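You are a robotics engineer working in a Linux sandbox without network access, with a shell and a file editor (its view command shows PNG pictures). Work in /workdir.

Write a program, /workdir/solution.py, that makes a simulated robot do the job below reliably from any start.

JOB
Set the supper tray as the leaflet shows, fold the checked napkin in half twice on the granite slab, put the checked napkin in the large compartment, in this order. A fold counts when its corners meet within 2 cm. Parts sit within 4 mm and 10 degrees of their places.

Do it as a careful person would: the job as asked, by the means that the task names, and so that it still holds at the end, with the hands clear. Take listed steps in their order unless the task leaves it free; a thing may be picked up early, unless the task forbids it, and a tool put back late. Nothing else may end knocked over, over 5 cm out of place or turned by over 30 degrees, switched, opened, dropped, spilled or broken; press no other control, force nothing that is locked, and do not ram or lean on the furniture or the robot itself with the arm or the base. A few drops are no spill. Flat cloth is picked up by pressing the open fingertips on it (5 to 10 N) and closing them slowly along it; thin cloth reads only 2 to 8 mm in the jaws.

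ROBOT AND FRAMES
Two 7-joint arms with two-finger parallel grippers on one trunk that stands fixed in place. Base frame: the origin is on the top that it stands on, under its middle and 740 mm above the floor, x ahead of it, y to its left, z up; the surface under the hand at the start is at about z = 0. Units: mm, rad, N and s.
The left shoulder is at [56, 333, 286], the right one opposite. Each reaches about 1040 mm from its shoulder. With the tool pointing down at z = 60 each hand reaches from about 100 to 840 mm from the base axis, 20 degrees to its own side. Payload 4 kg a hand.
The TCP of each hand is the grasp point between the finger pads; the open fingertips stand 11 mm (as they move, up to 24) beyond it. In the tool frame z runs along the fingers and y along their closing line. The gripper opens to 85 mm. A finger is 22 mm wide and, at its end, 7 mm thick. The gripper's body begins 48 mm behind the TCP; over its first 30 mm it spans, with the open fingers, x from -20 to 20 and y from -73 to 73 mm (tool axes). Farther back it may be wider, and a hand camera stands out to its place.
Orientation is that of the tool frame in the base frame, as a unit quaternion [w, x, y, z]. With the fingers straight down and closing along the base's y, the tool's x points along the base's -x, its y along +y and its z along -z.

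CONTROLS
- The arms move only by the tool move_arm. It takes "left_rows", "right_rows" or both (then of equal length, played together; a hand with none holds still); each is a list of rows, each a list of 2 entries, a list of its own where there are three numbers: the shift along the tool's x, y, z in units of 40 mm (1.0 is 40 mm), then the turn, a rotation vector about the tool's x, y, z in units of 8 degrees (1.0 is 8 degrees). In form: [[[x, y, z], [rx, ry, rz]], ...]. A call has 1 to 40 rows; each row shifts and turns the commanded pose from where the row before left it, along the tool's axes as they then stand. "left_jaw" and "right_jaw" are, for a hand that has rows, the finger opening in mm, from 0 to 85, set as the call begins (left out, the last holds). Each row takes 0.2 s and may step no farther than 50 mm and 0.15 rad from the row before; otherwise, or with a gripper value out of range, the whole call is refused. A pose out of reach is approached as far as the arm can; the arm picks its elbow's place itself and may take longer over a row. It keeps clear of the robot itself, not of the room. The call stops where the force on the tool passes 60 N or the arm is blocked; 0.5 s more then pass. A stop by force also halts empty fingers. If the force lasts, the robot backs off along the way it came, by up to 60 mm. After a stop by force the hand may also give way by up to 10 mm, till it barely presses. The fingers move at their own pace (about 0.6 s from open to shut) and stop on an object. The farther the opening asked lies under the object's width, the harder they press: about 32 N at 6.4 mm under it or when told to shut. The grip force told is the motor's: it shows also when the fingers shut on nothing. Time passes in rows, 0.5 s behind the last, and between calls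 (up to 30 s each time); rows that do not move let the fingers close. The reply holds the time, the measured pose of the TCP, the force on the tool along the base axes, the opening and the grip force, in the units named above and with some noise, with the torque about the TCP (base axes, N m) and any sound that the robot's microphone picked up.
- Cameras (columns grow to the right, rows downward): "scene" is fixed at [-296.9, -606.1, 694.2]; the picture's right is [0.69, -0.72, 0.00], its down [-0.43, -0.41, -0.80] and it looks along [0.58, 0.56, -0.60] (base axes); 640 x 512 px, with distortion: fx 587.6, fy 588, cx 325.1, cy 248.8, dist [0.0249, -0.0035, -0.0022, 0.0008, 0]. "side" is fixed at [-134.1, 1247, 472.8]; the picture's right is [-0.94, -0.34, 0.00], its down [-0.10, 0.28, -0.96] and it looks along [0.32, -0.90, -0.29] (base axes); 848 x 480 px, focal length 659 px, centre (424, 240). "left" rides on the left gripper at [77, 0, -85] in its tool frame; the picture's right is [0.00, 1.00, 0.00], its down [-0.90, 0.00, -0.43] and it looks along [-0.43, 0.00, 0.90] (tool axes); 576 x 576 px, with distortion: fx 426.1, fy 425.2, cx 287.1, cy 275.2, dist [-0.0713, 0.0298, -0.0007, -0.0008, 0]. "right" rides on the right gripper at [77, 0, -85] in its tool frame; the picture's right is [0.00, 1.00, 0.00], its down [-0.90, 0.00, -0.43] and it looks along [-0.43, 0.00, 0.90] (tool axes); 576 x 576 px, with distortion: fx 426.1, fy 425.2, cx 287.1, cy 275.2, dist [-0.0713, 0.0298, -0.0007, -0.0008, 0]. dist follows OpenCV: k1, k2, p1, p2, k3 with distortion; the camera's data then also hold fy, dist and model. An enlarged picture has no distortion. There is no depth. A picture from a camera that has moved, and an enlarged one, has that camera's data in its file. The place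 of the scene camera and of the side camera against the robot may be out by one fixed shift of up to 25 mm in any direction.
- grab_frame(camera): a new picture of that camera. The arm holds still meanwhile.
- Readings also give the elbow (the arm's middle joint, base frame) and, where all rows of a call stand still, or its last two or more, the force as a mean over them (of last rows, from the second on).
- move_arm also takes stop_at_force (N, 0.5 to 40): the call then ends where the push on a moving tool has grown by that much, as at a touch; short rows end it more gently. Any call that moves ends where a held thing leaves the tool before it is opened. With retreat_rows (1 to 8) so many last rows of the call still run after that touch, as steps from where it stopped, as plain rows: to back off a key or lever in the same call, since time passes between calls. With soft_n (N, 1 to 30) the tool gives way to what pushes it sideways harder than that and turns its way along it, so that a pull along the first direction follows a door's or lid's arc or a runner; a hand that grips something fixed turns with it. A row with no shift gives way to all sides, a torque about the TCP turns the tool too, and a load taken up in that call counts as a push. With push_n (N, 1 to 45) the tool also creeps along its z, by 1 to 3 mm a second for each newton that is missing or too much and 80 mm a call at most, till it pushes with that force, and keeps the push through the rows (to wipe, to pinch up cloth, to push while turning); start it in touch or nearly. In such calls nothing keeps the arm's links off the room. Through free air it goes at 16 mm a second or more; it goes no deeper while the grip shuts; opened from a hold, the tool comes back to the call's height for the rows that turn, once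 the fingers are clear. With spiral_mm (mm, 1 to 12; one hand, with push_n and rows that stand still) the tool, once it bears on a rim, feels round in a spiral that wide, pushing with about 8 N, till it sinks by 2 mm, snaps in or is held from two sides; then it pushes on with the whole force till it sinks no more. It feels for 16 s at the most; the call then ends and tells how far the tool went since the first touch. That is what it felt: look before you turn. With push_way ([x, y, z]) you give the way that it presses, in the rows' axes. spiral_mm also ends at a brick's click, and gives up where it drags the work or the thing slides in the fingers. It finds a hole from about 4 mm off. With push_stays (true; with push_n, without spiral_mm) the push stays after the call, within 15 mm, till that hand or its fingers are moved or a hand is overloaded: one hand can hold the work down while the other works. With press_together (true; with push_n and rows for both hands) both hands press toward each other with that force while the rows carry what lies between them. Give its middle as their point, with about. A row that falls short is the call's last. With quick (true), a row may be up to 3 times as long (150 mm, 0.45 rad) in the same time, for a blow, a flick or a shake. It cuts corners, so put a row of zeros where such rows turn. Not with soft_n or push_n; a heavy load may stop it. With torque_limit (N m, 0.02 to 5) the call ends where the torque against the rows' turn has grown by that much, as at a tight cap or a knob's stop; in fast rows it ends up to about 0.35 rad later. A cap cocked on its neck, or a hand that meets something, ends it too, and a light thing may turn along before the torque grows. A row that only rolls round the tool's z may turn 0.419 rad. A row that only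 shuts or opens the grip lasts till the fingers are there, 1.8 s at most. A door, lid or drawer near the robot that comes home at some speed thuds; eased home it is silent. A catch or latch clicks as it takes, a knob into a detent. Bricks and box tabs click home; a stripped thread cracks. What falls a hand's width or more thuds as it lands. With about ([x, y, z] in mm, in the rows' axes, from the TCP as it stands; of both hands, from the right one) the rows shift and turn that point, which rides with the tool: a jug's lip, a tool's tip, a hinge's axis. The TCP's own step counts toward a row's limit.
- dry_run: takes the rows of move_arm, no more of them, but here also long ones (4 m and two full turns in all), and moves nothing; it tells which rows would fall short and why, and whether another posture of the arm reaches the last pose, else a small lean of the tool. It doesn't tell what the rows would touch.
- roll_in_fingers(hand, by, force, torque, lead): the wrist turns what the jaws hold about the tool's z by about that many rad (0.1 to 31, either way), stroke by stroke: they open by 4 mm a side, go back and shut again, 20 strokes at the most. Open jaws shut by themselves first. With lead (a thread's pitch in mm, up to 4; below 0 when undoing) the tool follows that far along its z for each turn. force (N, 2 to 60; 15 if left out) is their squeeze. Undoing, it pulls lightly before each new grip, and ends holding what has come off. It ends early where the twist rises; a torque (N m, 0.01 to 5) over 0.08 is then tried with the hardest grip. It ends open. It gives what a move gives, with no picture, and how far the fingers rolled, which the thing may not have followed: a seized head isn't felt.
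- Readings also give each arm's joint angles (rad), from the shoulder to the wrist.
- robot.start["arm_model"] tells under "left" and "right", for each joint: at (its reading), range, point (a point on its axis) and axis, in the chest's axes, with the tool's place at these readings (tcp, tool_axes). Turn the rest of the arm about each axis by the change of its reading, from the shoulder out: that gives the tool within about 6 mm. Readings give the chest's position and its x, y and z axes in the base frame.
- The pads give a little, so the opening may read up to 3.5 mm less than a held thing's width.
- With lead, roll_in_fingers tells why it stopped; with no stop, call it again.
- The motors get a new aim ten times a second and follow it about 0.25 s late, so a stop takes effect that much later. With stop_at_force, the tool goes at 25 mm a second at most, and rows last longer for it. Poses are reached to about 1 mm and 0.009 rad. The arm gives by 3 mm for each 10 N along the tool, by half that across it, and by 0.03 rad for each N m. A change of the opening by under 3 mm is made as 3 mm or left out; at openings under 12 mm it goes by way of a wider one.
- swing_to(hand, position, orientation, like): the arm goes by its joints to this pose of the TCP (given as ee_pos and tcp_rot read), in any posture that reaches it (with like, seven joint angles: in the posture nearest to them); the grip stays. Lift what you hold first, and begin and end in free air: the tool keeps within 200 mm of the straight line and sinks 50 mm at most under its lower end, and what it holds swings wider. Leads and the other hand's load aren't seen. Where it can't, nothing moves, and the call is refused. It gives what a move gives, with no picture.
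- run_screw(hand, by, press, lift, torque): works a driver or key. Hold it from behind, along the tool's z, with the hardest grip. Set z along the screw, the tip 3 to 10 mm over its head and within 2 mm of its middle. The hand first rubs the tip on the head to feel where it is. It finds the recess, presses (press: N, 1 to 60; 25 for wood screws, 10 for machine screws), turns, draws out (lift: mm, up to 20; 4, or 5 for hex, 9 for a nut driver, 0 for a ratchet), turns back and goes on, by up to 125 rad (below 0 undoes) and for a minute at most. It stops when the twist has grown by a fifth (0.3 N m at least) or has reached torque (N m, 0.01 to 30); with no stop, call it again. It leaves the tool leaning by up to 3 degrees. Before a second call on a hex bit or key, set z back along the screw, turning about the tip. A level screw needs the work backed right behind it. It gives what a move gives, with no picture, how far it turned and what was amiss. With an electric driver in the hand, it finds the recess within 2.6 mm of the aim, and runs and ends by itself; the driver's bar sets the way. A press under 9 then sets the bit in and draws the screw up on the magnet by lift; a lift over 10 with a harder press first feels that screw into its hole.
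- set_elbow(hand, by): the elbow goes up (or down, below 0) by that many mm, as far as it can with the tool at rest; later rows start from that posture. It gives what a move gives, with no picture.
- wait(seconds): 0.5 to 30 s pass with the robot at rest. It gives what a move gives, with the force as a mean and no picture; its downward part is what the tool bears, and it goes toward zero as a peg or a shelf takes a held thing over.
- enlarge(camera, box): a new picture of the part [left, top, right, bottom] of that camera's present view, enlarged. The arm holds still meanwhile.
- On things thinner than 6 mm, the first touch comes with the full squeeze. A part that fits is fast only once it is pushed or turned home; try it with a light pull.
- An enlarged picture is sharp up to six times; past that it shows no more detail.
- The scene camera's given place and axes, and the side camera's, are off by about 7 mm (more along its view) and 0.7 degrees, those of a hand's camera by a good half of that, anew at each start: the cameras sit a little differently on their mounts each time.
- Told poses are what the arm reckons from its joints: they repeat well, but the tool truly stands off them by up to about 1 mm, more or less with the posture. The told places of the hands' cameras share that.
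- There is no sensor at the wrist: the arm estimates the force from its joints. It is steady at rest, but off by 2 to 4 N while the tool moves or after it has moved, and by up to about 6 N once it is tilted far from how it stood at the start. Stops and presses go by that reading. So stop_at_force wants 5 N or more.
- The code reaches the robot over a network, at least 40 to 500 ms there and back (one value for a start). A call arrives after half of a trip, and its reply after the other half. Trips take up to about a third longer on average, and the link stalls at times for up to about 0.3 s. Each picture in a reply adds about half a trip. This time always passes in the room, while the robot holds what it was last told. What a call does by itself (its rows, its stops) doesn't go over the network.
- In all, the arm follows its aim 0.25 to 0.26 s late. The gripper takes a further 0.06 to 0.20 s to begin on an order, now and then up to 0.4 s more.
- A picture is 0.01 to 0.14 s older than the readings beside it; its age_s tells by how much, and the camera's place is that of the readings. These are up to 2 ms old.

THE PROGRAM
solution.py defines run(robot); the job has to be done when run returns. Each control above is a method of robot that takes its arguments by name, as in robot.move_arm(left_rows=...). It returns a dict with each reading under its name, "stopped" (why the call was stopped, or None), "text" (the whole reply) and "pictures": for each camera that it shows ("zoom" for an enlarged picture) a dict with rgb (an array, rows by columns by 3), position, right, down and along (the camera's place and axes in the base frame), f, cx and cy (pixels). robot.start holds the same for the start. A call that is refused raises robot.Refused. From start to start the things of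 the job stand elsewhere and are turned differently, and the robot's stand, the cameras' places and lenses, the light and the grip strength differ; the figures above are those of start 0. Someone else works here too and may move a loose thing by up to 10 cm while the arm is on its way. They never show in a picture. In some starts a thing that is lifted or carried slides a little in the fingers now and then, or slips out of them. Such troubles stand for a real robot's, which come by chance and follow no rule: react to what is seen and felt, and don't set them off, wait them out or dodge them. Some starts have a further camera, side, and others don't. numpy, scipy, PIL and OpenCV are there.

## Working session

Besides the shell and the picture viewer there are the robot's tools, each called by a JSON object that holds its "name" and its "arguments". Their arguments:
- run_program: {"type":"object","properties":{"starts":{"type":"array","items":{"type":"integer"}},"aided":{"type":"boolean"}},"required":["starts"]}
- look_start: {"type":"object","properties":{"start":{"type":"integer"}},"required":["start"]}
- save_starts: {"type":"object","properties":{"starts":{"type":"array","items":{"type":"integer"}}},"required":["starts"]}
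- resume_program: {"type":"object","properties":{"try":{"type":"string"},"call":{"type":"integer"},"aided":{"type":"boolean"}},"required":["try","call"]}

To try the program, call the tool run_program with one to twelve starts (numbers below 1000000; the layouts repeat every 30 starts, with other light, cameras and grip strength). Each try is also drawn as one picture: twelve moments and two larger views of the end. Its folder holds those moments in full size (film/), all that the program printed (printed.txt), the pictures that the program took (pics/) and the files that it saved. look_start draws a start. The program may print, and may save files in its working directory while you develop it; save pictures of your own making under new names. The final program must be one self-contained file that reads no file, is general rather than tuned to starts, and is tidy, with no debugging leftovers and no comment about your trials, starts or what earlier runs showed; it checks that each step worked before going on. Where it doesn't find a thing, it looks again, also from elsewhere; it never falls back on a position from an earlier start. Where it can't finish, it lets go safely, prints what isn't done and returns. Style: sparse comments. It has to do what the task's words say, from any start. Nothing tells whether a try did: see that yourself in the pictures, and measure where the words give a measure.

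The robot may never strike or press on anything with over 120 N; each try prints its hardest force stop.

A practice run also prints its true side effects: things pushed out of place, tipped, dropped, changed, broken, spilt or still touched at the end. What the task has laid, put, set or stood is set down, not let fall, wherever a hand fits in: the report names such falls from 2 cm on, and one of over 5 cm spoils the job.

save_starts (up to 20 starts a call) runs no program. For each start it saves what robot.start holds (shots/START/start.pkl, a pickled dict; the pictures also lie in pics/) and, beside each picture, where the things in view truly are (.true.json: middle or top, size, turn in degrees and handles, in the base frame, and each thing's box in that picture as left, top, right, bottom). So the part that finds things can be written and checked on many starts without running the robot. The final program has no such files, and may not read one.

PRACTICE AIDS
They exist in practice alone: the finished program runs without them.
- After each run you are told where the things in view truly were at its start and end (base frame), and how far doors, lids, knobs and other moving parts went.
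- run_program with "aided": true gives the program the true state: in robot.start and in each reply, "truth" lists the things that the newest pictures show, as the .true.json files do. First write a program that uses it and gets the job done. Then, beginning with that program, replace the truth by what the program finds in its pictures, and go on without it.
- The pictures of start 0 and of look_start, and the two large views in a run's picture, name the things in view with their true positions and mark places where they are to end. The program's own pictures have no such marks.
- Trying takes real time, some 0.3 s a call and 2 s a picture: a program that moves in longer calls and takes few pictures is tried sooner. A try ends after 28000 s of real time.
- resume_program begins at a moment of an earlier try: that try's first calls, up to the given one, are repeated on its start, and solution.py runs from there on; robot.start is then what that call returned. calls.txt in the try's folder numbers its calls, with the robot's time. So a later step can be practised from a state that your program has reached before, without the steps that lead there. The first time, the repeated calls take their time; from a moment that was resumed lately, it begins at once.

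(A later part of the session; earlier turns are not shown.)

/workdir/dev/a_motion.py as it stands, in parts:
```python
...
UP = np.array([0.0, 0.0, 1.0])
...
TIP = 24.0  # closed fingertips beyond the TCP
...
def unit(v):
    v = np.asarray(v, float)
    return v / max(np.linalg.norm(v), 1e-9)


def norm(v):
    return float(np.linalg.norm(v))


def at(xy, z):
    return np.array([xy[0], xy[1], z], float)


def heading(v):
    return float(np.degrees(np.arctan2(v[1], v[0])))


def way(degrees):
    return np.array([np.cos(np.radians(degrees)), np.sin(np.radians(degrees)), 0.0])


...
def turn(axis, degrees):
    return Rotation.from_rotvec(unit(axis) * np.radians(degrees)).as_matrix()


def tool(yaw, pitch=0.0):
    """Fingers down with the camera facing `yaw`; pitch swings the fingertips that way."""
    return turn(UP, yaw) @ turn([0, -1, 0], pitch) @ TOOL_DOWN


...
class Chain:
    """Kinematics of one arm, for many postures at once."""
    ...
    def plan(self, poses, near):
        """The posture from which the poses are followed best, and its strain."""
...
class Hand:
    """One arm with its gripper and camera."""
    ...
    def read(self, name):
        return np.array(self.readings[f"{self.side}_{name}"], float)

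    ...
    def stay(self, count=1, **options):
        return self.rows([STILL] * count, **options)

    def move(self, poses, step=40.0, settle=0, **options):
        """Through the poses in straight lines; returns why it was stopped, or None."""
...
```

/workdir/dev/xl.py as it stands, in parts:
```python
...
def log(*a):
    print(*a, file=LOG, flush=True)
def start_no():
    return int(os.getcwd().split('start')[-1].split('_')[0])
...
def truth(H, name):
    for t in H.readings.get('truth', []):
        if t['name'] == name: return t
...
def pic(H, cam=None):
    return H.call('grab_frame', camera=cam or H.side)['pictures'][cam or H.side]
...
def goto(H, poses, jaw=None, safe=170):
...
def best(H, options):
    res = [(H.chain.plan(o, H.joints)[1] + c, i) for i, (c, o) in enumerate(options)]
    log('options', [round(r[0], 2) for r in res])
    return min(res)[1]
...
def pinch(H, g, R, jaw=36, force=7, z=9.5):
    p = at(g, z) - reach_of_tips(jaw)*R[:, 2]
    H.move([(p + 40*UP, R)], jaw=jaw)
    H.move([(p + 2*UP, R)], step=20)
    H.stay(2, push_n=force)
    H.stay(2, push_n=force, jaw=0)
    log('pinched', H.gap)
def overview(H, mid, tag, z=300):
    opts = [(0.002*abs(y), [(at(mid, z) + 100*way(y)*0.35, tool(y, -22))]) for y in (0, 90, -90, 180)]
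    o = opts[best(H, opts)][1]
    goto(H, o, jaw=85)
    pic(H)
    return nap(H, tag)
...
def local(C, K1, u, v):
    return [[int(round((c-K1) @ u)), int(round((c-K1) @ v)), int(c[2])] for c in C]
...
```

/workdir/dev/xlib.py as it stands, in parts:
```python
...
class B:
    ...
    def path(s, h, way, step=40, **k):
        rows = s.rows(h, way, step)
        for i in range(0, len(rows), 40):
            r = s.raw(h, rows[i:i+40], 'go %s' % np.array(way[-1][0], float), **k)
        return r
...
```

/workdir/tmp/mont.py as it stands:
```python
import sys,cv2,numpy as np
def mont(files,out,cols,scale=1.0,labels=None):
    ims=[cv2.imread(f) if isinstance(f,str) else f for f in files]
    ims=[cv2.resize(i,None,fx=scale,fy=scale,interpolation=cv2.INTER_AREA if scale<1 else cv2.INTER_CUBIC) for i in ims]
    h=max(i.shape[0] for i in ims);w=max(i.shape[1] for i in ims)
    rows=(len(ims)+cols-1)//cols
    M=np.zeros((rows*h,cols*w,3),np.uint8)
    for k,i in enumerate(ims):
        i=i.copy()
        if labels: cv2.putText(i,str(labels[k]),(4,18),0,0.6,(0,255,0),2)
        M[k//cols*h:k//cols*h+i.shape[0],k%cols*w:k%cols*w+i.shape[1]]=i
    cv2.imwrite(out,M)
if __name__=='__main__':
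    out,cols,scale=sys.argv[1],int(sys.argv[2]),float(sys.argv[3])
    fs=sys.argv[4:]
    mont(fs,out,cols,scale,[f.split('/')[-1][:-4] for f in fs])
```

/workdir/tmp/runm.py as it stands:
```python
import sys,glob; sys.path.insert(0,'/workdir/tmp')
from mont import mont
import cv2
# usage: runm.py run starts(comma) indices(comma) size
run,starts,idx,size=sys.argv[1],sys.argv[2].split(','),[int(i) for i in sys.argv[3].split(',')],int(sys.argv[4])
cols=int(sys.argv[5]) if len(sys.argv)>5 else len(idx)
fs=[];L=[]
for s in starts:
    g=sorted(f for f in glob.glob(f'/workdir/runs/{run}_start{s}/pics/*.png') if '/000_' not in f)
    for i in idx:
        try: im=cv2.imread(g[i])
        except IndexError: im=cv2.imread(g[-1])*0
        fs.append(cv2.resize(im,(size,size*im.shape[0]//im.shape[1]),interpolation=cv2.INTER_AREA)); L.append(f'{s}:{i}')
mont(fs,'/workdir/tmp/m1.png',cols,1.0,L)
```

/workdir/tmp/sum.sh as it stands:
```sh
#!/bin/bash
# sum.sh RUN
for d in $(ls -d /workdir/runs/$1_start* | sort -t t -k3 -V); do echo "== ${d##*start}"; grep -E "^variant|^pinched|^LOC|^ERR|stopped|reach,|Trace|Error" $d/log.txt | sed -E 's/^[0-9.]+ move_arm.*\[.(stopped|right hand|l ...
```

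```bash
cd /workdir && tmp/sum.sh 011; python3 tmp/runm.py 011 901,931,961,991,1021,1051,1081,1111,1141,1171 2,5 300 4
```

```text
== 901
variant (35, 28, 14, 45, 45) (45, 20, 20, 45, 40)
pinched 2.0
LOC b [[58, 237, 26], [347, 121, 9], [-23, 299, 9], [300, 313, 9]] 29.0 0.66
LOC c [[5, 267, 27], [319, 263, 9], [-25, 304, 9], [298, 314, 9]] 34.0 0.55
right hand out of reach, approached as far as the arm can: row 2 (row 2: joint 4, 6 at its end (1 is at the shoulder); short by 13.0 mm and 0.0 rad)'] real 13.3
LOC end [[11, 299, 26], [323, 263, 9], [-18, 318, 9], [300, 314, 9]] 28.0 0.55
pinched 2.0
LOC b [[26, 307, 26], [118, 238, 14], [-1, 325, 9], [102, 264, 45]] 59.0 0.33
LOC c [[26, 309, 27], [38, 269, 17], [-2, 326, 9], [24, 294, 45]] 60.0 0.25
LOC two [[27, 319, 10], [23, 274, 11], [-2, 326, 9], [15, 318, 23]] 57.0 0.26
== 931
variant (45, 28, 14, 45, 45) (60, 15, 20, 45, 40)
pinched 2.0
LOC b [[70, 240, 39], [337, 117, 9], [-25, 301, 9], [298, 307, 9]] 40.0 0.64
LOC c [[15, 275, 38], [295, 182, 10], [-26, 305, 9], [297, 307, 9]] 40.0 0.52
LOC end [[10, 305, 24], [294, 181, 10], [-26, 308, 9], [296, 308, 9]] 34.0 0.53
pinched 2.0
LOC b [[27, 308, 24], [134, 146, 9], [-10, 314, 9], [114, 277, 38]] 66.0 0.32
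LOC c [[26, 311, 22], [99, 128, 9], [-11, 314, 9], [40, 296, 49]] 53.0 0.27
LOC two [[27, 316, 13], [99, 128, 10], [-11, 314, 9], [11, 306, 21]] 51.0 0.28
== 961
variant (55, 28, 14, 45, 45) (75, 0, 25, 45, 45)
pinched 2.1
LOC b [[79, 229, 50], [340, 107, 9], [-24, 298, 9], [299, 304, 9]] 50.0 0.66
LOC c [[32, 271, 50], [302, 181, 10], [-24, 302, 9], [299, 304, 9]] 50.0 0.53
LOC end [[16, 307, 23], [301, 181, 10], [-24, 305, 9], [299, 304, 9]] 34.0 0.54
pinched 2.1
LOC b [[34, 309, 23], [135, 190, 10], [-5, 307, 9], [103, 300, 49]] 72.0 0.31
LOC c [[33, 310, 19], [115, 176, 11], [-6, 308, 9], [39, 298, 47]] 58.0 0.26
LOC two [[32, 313, 11], [115, 176, 11], [-6, 308, 9], [8, 303, 16]] 58.0 0.26
== 991
variant (65, 28, 14, 45, 45) (45, 25, 30, 45, 45)
pinched 1.6
LOC b [[76, 180, 26], [340, 123, 9], [-15, 310, 9], [308, 308, 9]] 29.0 0.67
LOC c [[43, 229, 42], [309, 278, 10], [-17, 317, 9], [306, 309, 9]] 42.0 0.55
LOC end [[0, 294, 10], [309, 278, 10], [-17, 321, 9], [307, 309, 9]] 25.0 0.56
pinched 2.0
LOC b [[19, 299, 10], [118, 247, 36], [3, 326, 9], [324, 301, 9]] 55.0 0.47
LOC c [[17, 299, 10], [38, 288, 26], [3, 326, 9], [282, 315, 9]] 51.0 0.38
LOC two [[16, 300, 10], [26, 289, 25], [3, 326, 9], [284, 315, 9]] 50.0 0.38
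== 1021
variant (45, 28, 22, 45, 45) (30, 20, 20, 45, 40)
pinched 1.6
LOC b [[71, 240, 44], [339, 112, 9], [-22, 303, 9], [302, 311, 9]] 45.0 0.67
LOC c [[16, 277, 37], [303, 189, 10], [-22, 309, 9], [301, 311, 9]] 39.0 0.53
LOC end [[13, 301, 23], [302, 189, 10], [-23, 314, 9], [301, 312, 9]] 36.0 0.54
pinched 1.9
LOC b [[32, 309, 23], [158, 243, 18], [-3, 325, 9], [108, 281, 28]] 63.0 0.32
LOC c [[15, 315, 21], [72, 261, 19], [-17, 331, 9], [33, 312, 27]] 61.0 0.27
LOC two [[17, 320, 13], [73, 260, 17], [-17, 331, 9], [25, 308, 26]] 60.0 0.27
== 1051
variant (45, 28, 14, 45, 28) (45, 20, 20, 45, 40)
pinched 2.1
LOC b [[69, 234, 41], [341, 110, 9], [-25, 299, 9], [299, 307, 9]] 41.0 0.66
LOC c [[17, 269, 43], [304, 191, 10], [-25, 305, 9], [298, 307, 9]] 43.0 0.53
LOC end [[11, 305, 22], [303, 190, 10], [-25, 310, 9], [298, 307, 9]] 34.0 0.54
pinched 2.1
LOC b [[28, 307, 22], [118, 204, 42], [-6, 317, 9], [114, 271, 40]] 61.0 0.32
LOC c [[29, 312, 18], [59, 206, 12], [-6, 317, 9], [36, 301, 41]] 72.0 0.25
LOC two [[29, 314, 10], [59, 204, 12], [-6, 317, 9], [18, 301, 23]] 67.0 0.27
== 1081
variant (55, 34, 14, 45, 28) (60, 15, 20, 45, 40)
pinched 1.7
LOC b [[103, 214, 46], [334, 82, 9], [-21, 303, 9], [302, 308, 9]] 46.0 0.69
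LOC c [[45, 269, 45], [296, 188, 10], [-24, 316, 9], [300, 308, 9]] 45.0 0.53
LOC end [[17, 312, 13], [295, 188, 10], [-24, 319, 9], [300, 308, 9]] 32.0 0.54
pinched 2.1
LOC b [[32, 314, 13], [129, 184, 11], [-2, 325, 9], [116, 284, 37]] 70.0 0.34
LOC c [[28, 316, 12], [122, 185, 24], [-5, 327, 9], [44, 304, 50]] 81.0 0.26
LOC two [[27, 315, 10], [128, 183, 10], [-5, 327, 9], [30, 306, 21]] 69.0 0.3
== 1111
variant (45, 28, 14, 25, 28) (75, 0, 25, 45, 45)
pinched 1.6
LOC b [[70, 231, 38], [337, 125, 9], [-23, 304, 9], [300, 306, 9]] 41.0 0.66
LOC c [[17, 269, 41], [305, 228, 9], [-30, 323, 9], [293, 308, 9]] 44.0 0.56
LOC end [[8, 293, 24], [307, 229, 9], [-30, 323, 9], [293, 308, 9]] 40.0 0.58
pinched 2.0
LOC b [[19, 297, 23], [98, 240, 23], [-20, 324, 9], [302, 299, 11]] 49.0 0.47
LOC c [[19, 298, 23], [34, 244, 22], [-20, 324, 9], [276, 305, 23]] 42.0 0.4
LOC two [[19, 298, 23], [32, 245, 11], [-20, 324, 9], [276, 305, 23]] 42.0 0.4
== 1141
variant (55, 24, 14, 45, 28) (45, 25, 30, 45, 45)
pinched 0.0
LOC b [[-2, -14, 9], [302, -17, 9], [-21, 301, 9], [303, 306, 9]] 20.0 1.0
LOC c [[-2, -14, 9], [302, -17, 9], [-21, 301, 9], [303, 306, 9]] 20.0 1.0
LOC end [[-8, -11, 9], [302, -17, 9], [-20, 306, 9], [303, 306, 9]] 19.0 1.0
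pinched 2.1
LOC b [[-3, 1, 9], [198, -31, 9], [0, 319, 9], [123, 264, 48]] 48.0 0.68
LOC c [[-3, 1, 9], [133, 14, 9], [-6, 319, 9], [41, 299, 39]] 39.0 0.51
LOC two [[-3, 1, 9], [133, 14, 9], [-6, 319, 9], [8, 301, 24]] 31.0 0.52
== 1171
variant (45, 34, 14, 45, 45) (30, 20, 20, 45, 40)
pinched 2.0
LOC b [[77, 224, 37], [335, 75, 9], [-25, 297, 9], [299, 306, 9]] 42.0 0.69
LOC c [[17, 270, 36], [301, 190, 10], [-25, 303, 9], [298, 306, 9]] 43.0 0.52
LOC end [[7, 298, 25], [300, 190, 10], [-26, 306, 9], [298, 307, 9]] 33.0 0.53
pinched 2.0
LOC b [[-7, 306, 25], [149, 230, 26], [-36, 320, 9], [104, 274, 25]] 62.0 0.36
LOC c [[-17, 310, 24], [14, 212, 26], [-46, 322, 9], [29, 304, 27]] 43.0 0.29
LOC two [[-15, 317, 19], [15, 213, 25], [-46, 322, 9], [23, 308, 29]] 42.0 0.29
```

View /workdir/tmp/m1.png

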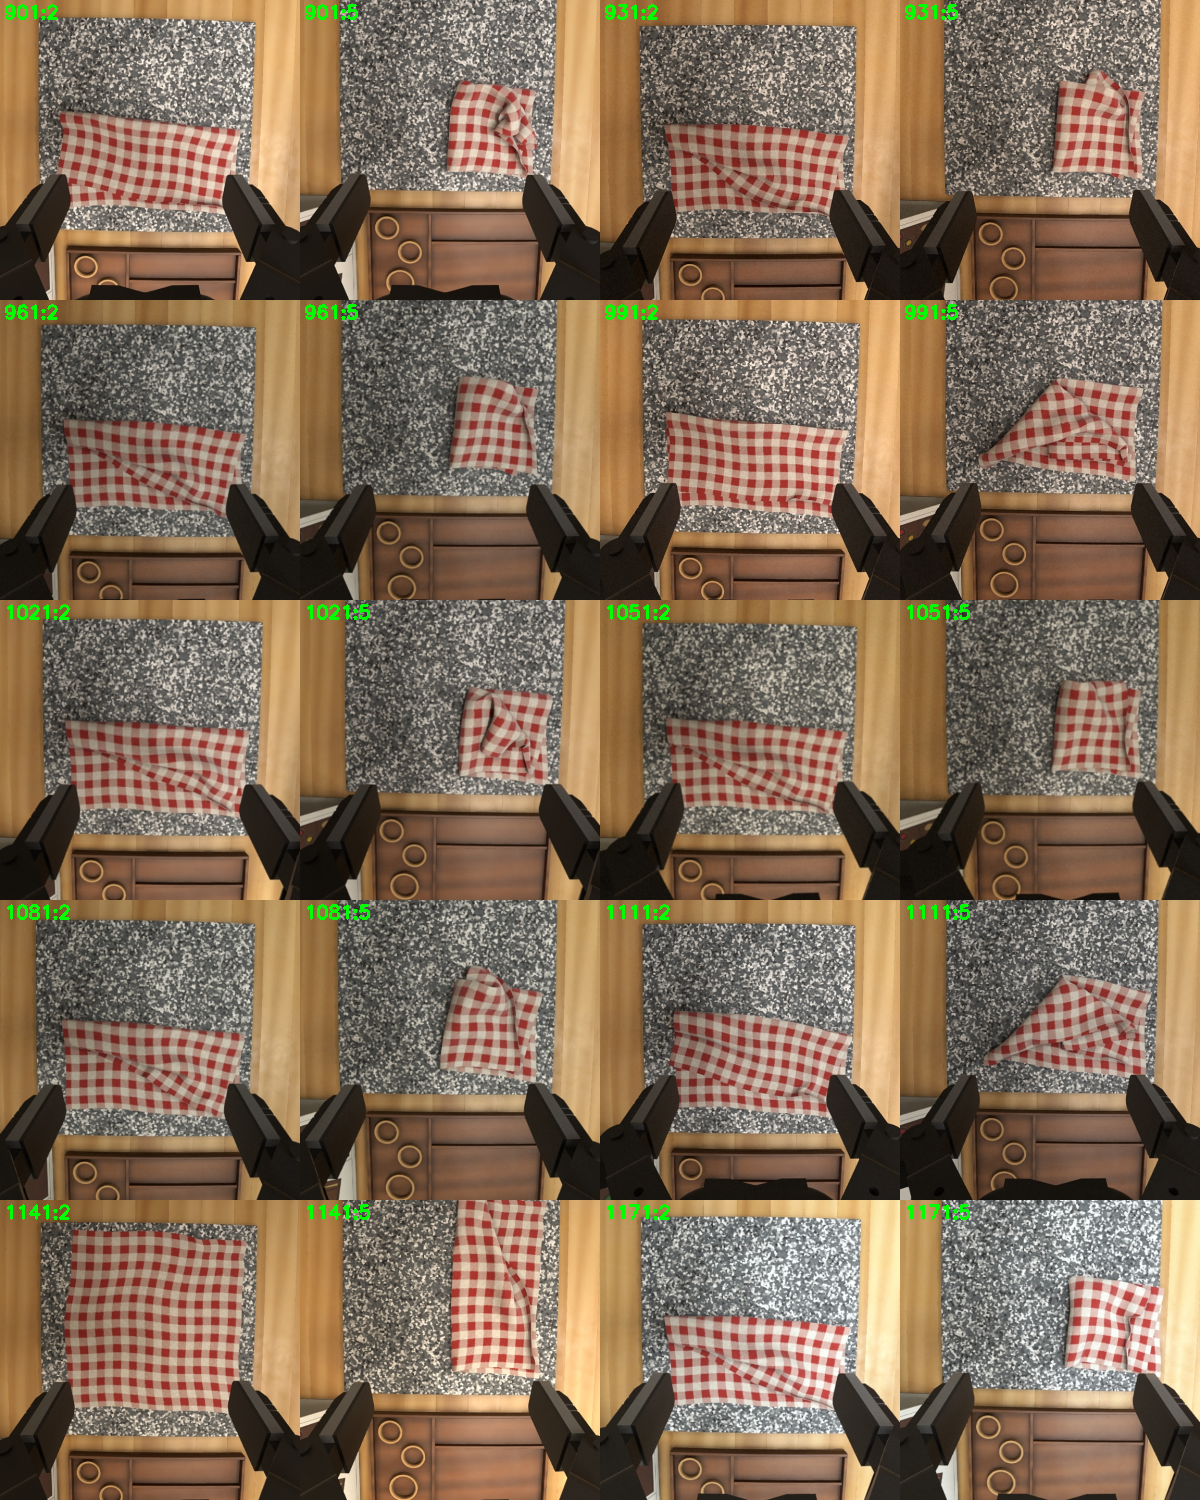

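```bash
cd /workdir && python3 tmp/runm.py 011 931,991,901 0,1,3,4 380; grep -E "push_n" runs/011_start{931,991,1141,1081}/log.txt | cut -c1-190
```

```text
runs/011_start931/log.txt:16.0 move_arm right {'right_rows': 2, 'push_n': 7} -> [247.5, -947.2, 31.8] F [0.4, -0.5, 2.9] gap 36.3 0.8 q [-1.59, 1.22, -0.88, 0.98, 0.87, 1.26, 0.81]  real 4.9
runs/011_start931/log.txt:17.8 move_arm right {'right_rows': 2, 'push_n': 7, 'right_jaw': 0.0} -> [248.0, -947.7, 32.8] F [0.3, 0.0, 7.0] gap 2.0 43.9 q [-1.59, 1.22, -0.88, 0.98, 0.86, 1.26
runs/011_start931/log.txt:47.8 move_arm right {'right_rows': 2, 'push_n': 7} -> [495.4, -722.5, 31.7] F [0.4, -0.7, 3.1] gap 35.6 0.1 q [-0.46, 0.98, 0.54, 1.31, -0.53, 0.99, -0.52]  real 5.
runs/011_start931/log.txt:49.5 move_arm right {'right_rows': 2, 'push_n': 7, 'right_jaw': 0.0} -> [494.7, -723.2, 32.8] F [-1.0, 0.4, 6.3] gap 2.0 43.7 q [-0.46, 0.98, 0.54, 1.31, -0.52, 0.9
runs/011_start991/log.txt:16.4 move_arm right {'right_rows': 2, 'push_n': 7} -> [267.2, -948.9, 32.0] F [-0.5, -2.2, 3.1] gap 36.8 0.3 q [-1.55, 1.23, -0.87, 0.94, 0.85, 1.26, 0.8]  real 4.1
runs/011_start991/log.txt:18.2 move_arm right {'right_rows': 2, 'push_n': 7, 'right_jaw': 0.0} -> [267.8, -948.7, 33.1] F [1.5, -2.3, 6.7] gap 1.6 27.8 q [-1.55, 1.23, -0.87, 0.94, 0.85, 1.2
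runs/011_start991/log.txt:45.0 move_arm right {'right_rows': 2, 'push_n': 7} -> [505.6, -706.9, 32.4] F [-1.5, -2.2, 8.1] gap 36.0 1.1 q [-0.42, 0.98, 0.57, 1.33, -0.57, 1.0, -0.56]  real 5.
runs/011_start991/log.txt:46.7 move_arm right {'right_rows': 2, 'push_n': 7, 'right_jaw': 0.0} -> [505.5, -707.4, 33.6] F [-2.5, -1.0, 6.7] gap 2.0 27.9 q [-0.41, 0.98, 0.57, 1.33, -0.56, 1.
runs/011_start1141/log.txt:16.8 move_arm right {'right_rows': 2, 'push_n': 7} -> [257.2, -948.1, 31.9] F [-1.3, 0.7, 7.3] gap 36.8 1.2 q [-1.56, 1.23, -0.86, 0.95, 0.84, 1.26, 0.81]  real 4.
runs/011_start1141/log.txt:18.6 move_arm right {'right_rows': 2, 'push_n': 7, 'right_jaw': 0.0} -> [257.7, -948.7, 32.9] F [-1.1, 1.8, 7.4] gap 0.0 27.8 q [-1.56, 1.23, -0.86, 0.95, 0.84, 1.
runs/011_start1141/log.txt:45.4 move_arm right {'right_rows': 2, 'push_n': 7} -> [503.3, -709.5, 31.9] F [-0.8, 1.3, 2.8] gap 36.1 0.6 q [-0.43, 0.98, 0.54, 1.32, -0.53, 0.98, -0.54]  real 5
runs/011_start1141/log.txt:47.3 move_arm right {'right_rows': 2, 'push_n': 7, 'right_jaw': 0.0} -> [503.1, -710.2, 33.0] F [-1.4, 2.1, 7.1] gap 2.1 33.6 q [-0.43, 0.98, 0.54, 1.32, -0.53, 0.
runs/011_start1081/log.txt:14.9 move_arm right {'right_rows': 2, 'push_n': 7} -> [257.9, -948.3, 31.9] F [0.0, 1.4, 5.0] gap 36.8 0.7 q [-1.56, 1.23, -0.86, 0.96, 0.85, 1.26, 0.81]  real 4.2
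runs/011_start1081/log.txt:16.4 move_arm right {'right_rows': 2, 'push_n': 7, 'right_jaw': 0.0} -> [258.3, -948.6, 33.1] F [-0.7, 2.2, 6.6] gap 1.7 22.7 q [-1.56, 1.22, -0.86, 0.96, 0.85, 1.
runs/011_start1081/log.txt:40.8 move_arm right {'right_rows': 2, 'push_n': 7} -> [498.2, -722.2, 32.0] F [0.1, 1.2, 4.6] gap 36.8 0.7 q [-0.46, 0.99, 0.55, 1.31, -0.54, 1.0, -0.56]  real 5.0
runs/011_start1081/log.txt:42.4 move_arm right {'right_rows': 2, 'push_n': 7, 'right_jaw': 0.0} -> [498.5, -723.8, 33.3] F [-0.2, 1.2, 6.9] gap 2.1 22.7 q [-0.46, 0.99, 0.55, 1.3, -0.54, 1.0
```

View /workdir/tmp/m1.png

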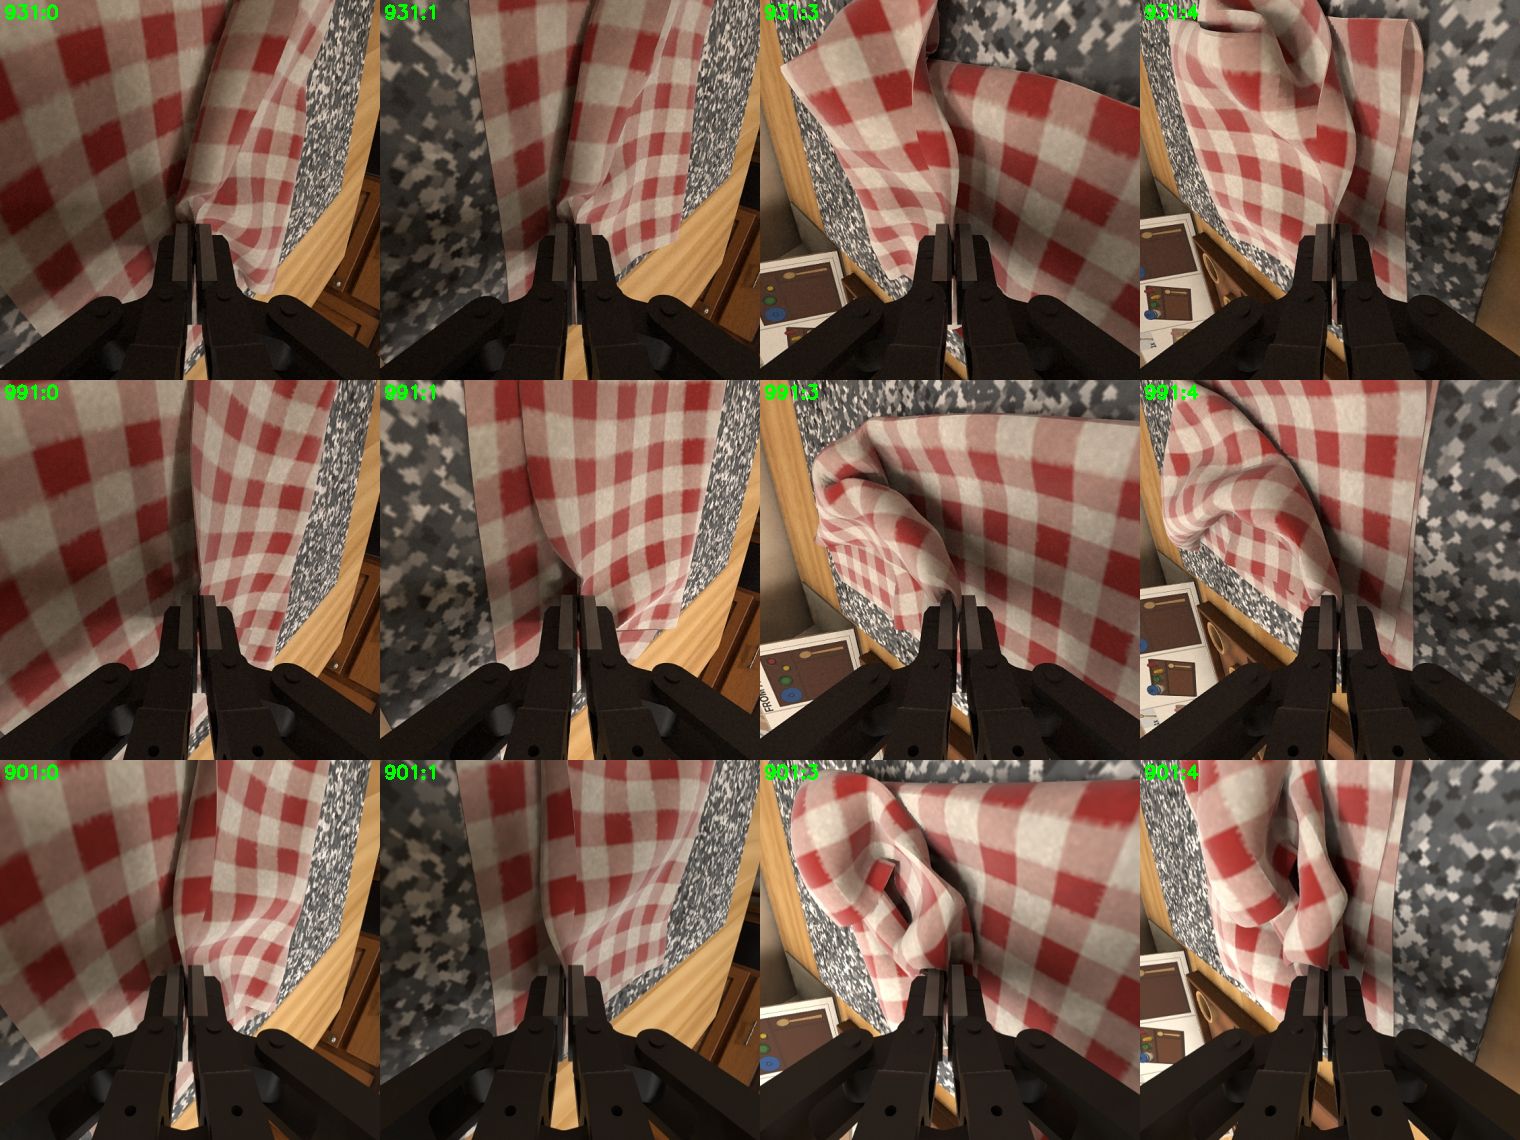

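```bash
cd /workdir && cat >> dev/xl.py <<'EOF'
def release(H, opening=22):
    H.stay(1, jaw=opening)
    p, R = H.pose
    H.move([(p + 8*UP - 12*R[:, 2], R), (p - 25*R[:, 2] + 70*UP, R)], step=25)
def track(pts, flip, z0=9.5):
    """pts: (fingertip xy, height, closing heading, tilt)"""
    out = []
    for p, h, hd, t in pts:
        R = turn(np.cross(UP, way(hd)), t) @ tool(hd + flip)
        out.append((at(p, z0 + h) - TIP*R[:, 2], R))
    return out
def do(H, pts, jaw=36, z=9.5, force=7, stops=(), cb=None, step=25, flips=(90, -90)):
    opts = [(0, track(pts, f)) for f in flips]
    W = opts[best(H, opts)][1]
    goto(H, W, jaw=jaw, safe=130)
    pinch(H, pts[0][0], W[0][1], jaw, force, z)
    k = 1
    for i in list(stops) + [len(W)-1]:
        if i >= k: H.move(W[k:i+1], step=step)
        k = i+1
        if cb: cb(i)
    release(H)
class Frame:
    def __init__(s, H, K1, K2, v, order): s.H, s.K1, s.u, s.v, s.order = H, at(K1, 0), unit(at(K2-K1, 0)), v, order
    def P(s, a, b): return s.K1 + a*s.u + b*s.v
    def n(s, f): return np.sin(np.radians(f))*s.u + np.cos(np.radians(f))*s.v
    def hd(s, f): return heading(s.n(f))
    def note(s, tag):
        t = truth(s.H, 'checked napkin'); c = np.array(t['own_corners'])[s.order]
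        L = np.array(local(c, s.K1, s.u, s.v))
        log('LOC', tag, L.tolist(), t['top_z'], t['lies_open'], 'K1-K3', (L[0]-L[2])[:2], 'K2-K4', (L[1]-L[3])[:2]); return c
EOF
cat > dev/x9.py <<'EOF'
VAR = [('roll', 75, 24, 20, 2, 0), ('roll', 90, 22, 20, 2, 0), ('roll', 105, 20, 20, 2, 0), ('roll', 60, 26, 20, 2, -25), ('roll', 75, 24, 20, 2, -25), ('roll', 90, 22, 20, 2.5, 0),
       ('two', 35, 0, 30, 50), ('two', 35, 0, 55, 50), ('two', 35, -10, 45, 90), ('two', 50, 0, 45, 30), ('two', 35, 0, 80, 90), ('two', 50, 0, 60, 60)]
def plan1(F, var):
    L = 323; a = var[1]; tilt = 45
    g = F.P(a, 13); end = F.P(a - (28 if a < 70 else 15), L - 22 - 31)
    if var[0] == 'roll':
        _, a, phi1, h, k, last = var
        D = 2*((L/2 - 33)*np.cos(np.radians(phi1)) - a*np.sin(np.radians(phi1))); D0 = norm(end - g); f0 = np.degrees(np.arctan2((end-g) @ F.u, (end-g) @ F.v))
        pts = [(g, 0, F.hd(0), 0), (g + 13*F.n(0), 27, F.hd(k*phi1*0.3), 27), (g + 40*F.n(phi1/2), 45, F.hd(k*phi1*0.7), tilt), (g + D*F.n(phi1), 30, F.hd(k*phi1), tilt)]
        for s in np.linspace(0, 1, 7)[1:]:
            f = phi1 + (f0-phi1)*s
            pts.append((g + (D + (D0-D)*s)*F.n(f), h if s < 0.9 else 12, F.hd(k*phi1*(1-s) + last*s), tilt))
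    else:
        _, a, phi1, h, h2 = var
        pts = [(g, 0, F.hd(0), 0), (g + 13*F.n(0), 27, F.hd(0), 27), (g + 40*F.n(phi1), 45, F.hd(0), tilt), (g + 130*F.n(phi1), h, F.hd(0), tilt), (end - 50*F.v, h*0.8, F.hd(0), tilt), (end, 12, F.hd(0), tilt)]
    return pts
def run(robot):
    H = Hand(robot, dict(robot.start), 'right'); s = start_no()
    NL, NR, FR, FL = C = np.array([[209, -634, 9], [202, -958, 9], [525, -972, 9], [532, -648, 9.]]); mid = C.mean(0)
    var = VAR[(s//30) % 12]; log('variant', var)
    F = Frame(H, NR, FR, np.cross(UP, unit(FR-NR)), [1, 2, 0, 3])
    do(H, plan1(F, var), cb=lambda i: (pic(H), F.note('held')))
    overview(H, mid, 'one'); K1, K2, K3, K4 = F.note('one')
    if var[0] == 'two':
        d = unit(at(K4-K2, 0)); hd = heading(d); h = var[4]
        g = K2 + 20*d; e = K4 - 24*d - 36*d
        D = norm(at(e-g, 0))
        pts = [(g, 0, hd, 0), (g + 13*d, 27, hd, 27), (g + 45*d, 45, hd, 40), (g + D/2*d, h, hd, 40), (e - 45*d, h*0.75, hd, 30), (e, 14, hd, 25)]
        do(H, pts, jaw=50, cb=lambda i: (pic(H), F.note('held')))
        overview(H, mid, 'two'); F.note('two')
EOF
cat dev/a_motion.py dev/xl.py dev/x9.py > solution.py && cat > tmp/t.py <<'EOF'
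import pickle,sys; sys.path.insert(0,'/workdir')
from solution import *
st=pickle.load(open('/workdir/shots/6/start.pkl','rb')); ch=Chain(st,'right')
NL, NR, FR, FL = np.array([[209, -635, 9], [202, -959, 9], [525, -972, 9], [532, -649, 9.]])
F = Frame(None, NR, FR, np.cross(UP, unit(FR-NR)), [1, 2, 0, 3])
for v in VAR: print(v,[round(ch.plan(track(plan1(F,v),f),np.zeros(7))[1],2) for f in (90,-90)])
EOF
cd tmp && python3 t.py
```

```text
('roll', 75, 24, 20, 2, 0) [0.76, 1.06]
('roll', 90, 22, 20, 2, 0) [0.4, 0.97]
('roll', 105, 20, 20, 2, 0) [0.3, 0.97]
('roll', 60, 26, 20, 2, -25) [1.7, 1.23]
('roll', 75, 24, 20, 2, -25) [1.29, 1.0]
('roll', 90, 22, 20, 2.5, 0) [0.4, 1.11]
('two', 35, 0, 30, 50) [1.15, 1.33]
('two', 35, 0, 55, 50) [1.17, 1.35]
('two', 35, -10, 45, 90) [1.17, 1.34]
('two', 50, 0, 45, 30) [1.29, 1.04]
('two', 35, 0, 80, 90) [1.13, 1.33]
('two', 50, 0, 60, 60) [1.3, 1.04]
```

```bash
cd /workdir && python3 - <<'EOF'
s=open('dev/x9.py').read()
s=s.replace("F.hd(k*phi1*(1-s) + last*s), tilt))","F.hd(k*phi1*(1-s) + last*s), min(tilt, 30 + 45*(1-s))))")
s=s.replace("(end - 50*F.v, h*0.8, F.hd(0), tilt), (end, 12, F.hd(0), tilt)]","(end - 50*F.v, h*0.8, F.hd(0), 36), (end, 12, F.hd(0), 28)]")
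open('dev/x9.py','w').write(s)
EOF
cat dev/a_motion.py dev/xl.py dev/x9.py > solution.py; cd tmp && python3 t.py
```

```text
('roll', 75, 24, 20, 2, 0) [0.17, 1.11]
('roll', 90, 22, 20, 2, 0) [0.19, 0.98]
('roll', 105, 20, 20, 2, 0) [0.21, 0.9]
('roll', 60, 26, 20, 2, -25) [1.08, 1.33]
('roll', 75, 24, 20, 2, -25) [0.77, 1.0]
('roll', 90, 22, 20, 2.5, 0) [0.23, 1.0]
('two', 35, 0, 30, 50) [0.49, 0.69]
('two', 35, 0, 55, 50) [0.49, 0.69]
('two', 35, -10, 45, 90) [0.49, 0.69]
('two', 50, 0, 45, 30) [0.33, 0.42]
('two', 35, 0, 80, 90) [0.49, 0.69]
('two', 50, 0, 60, 60) [0.33, 0.42]
```

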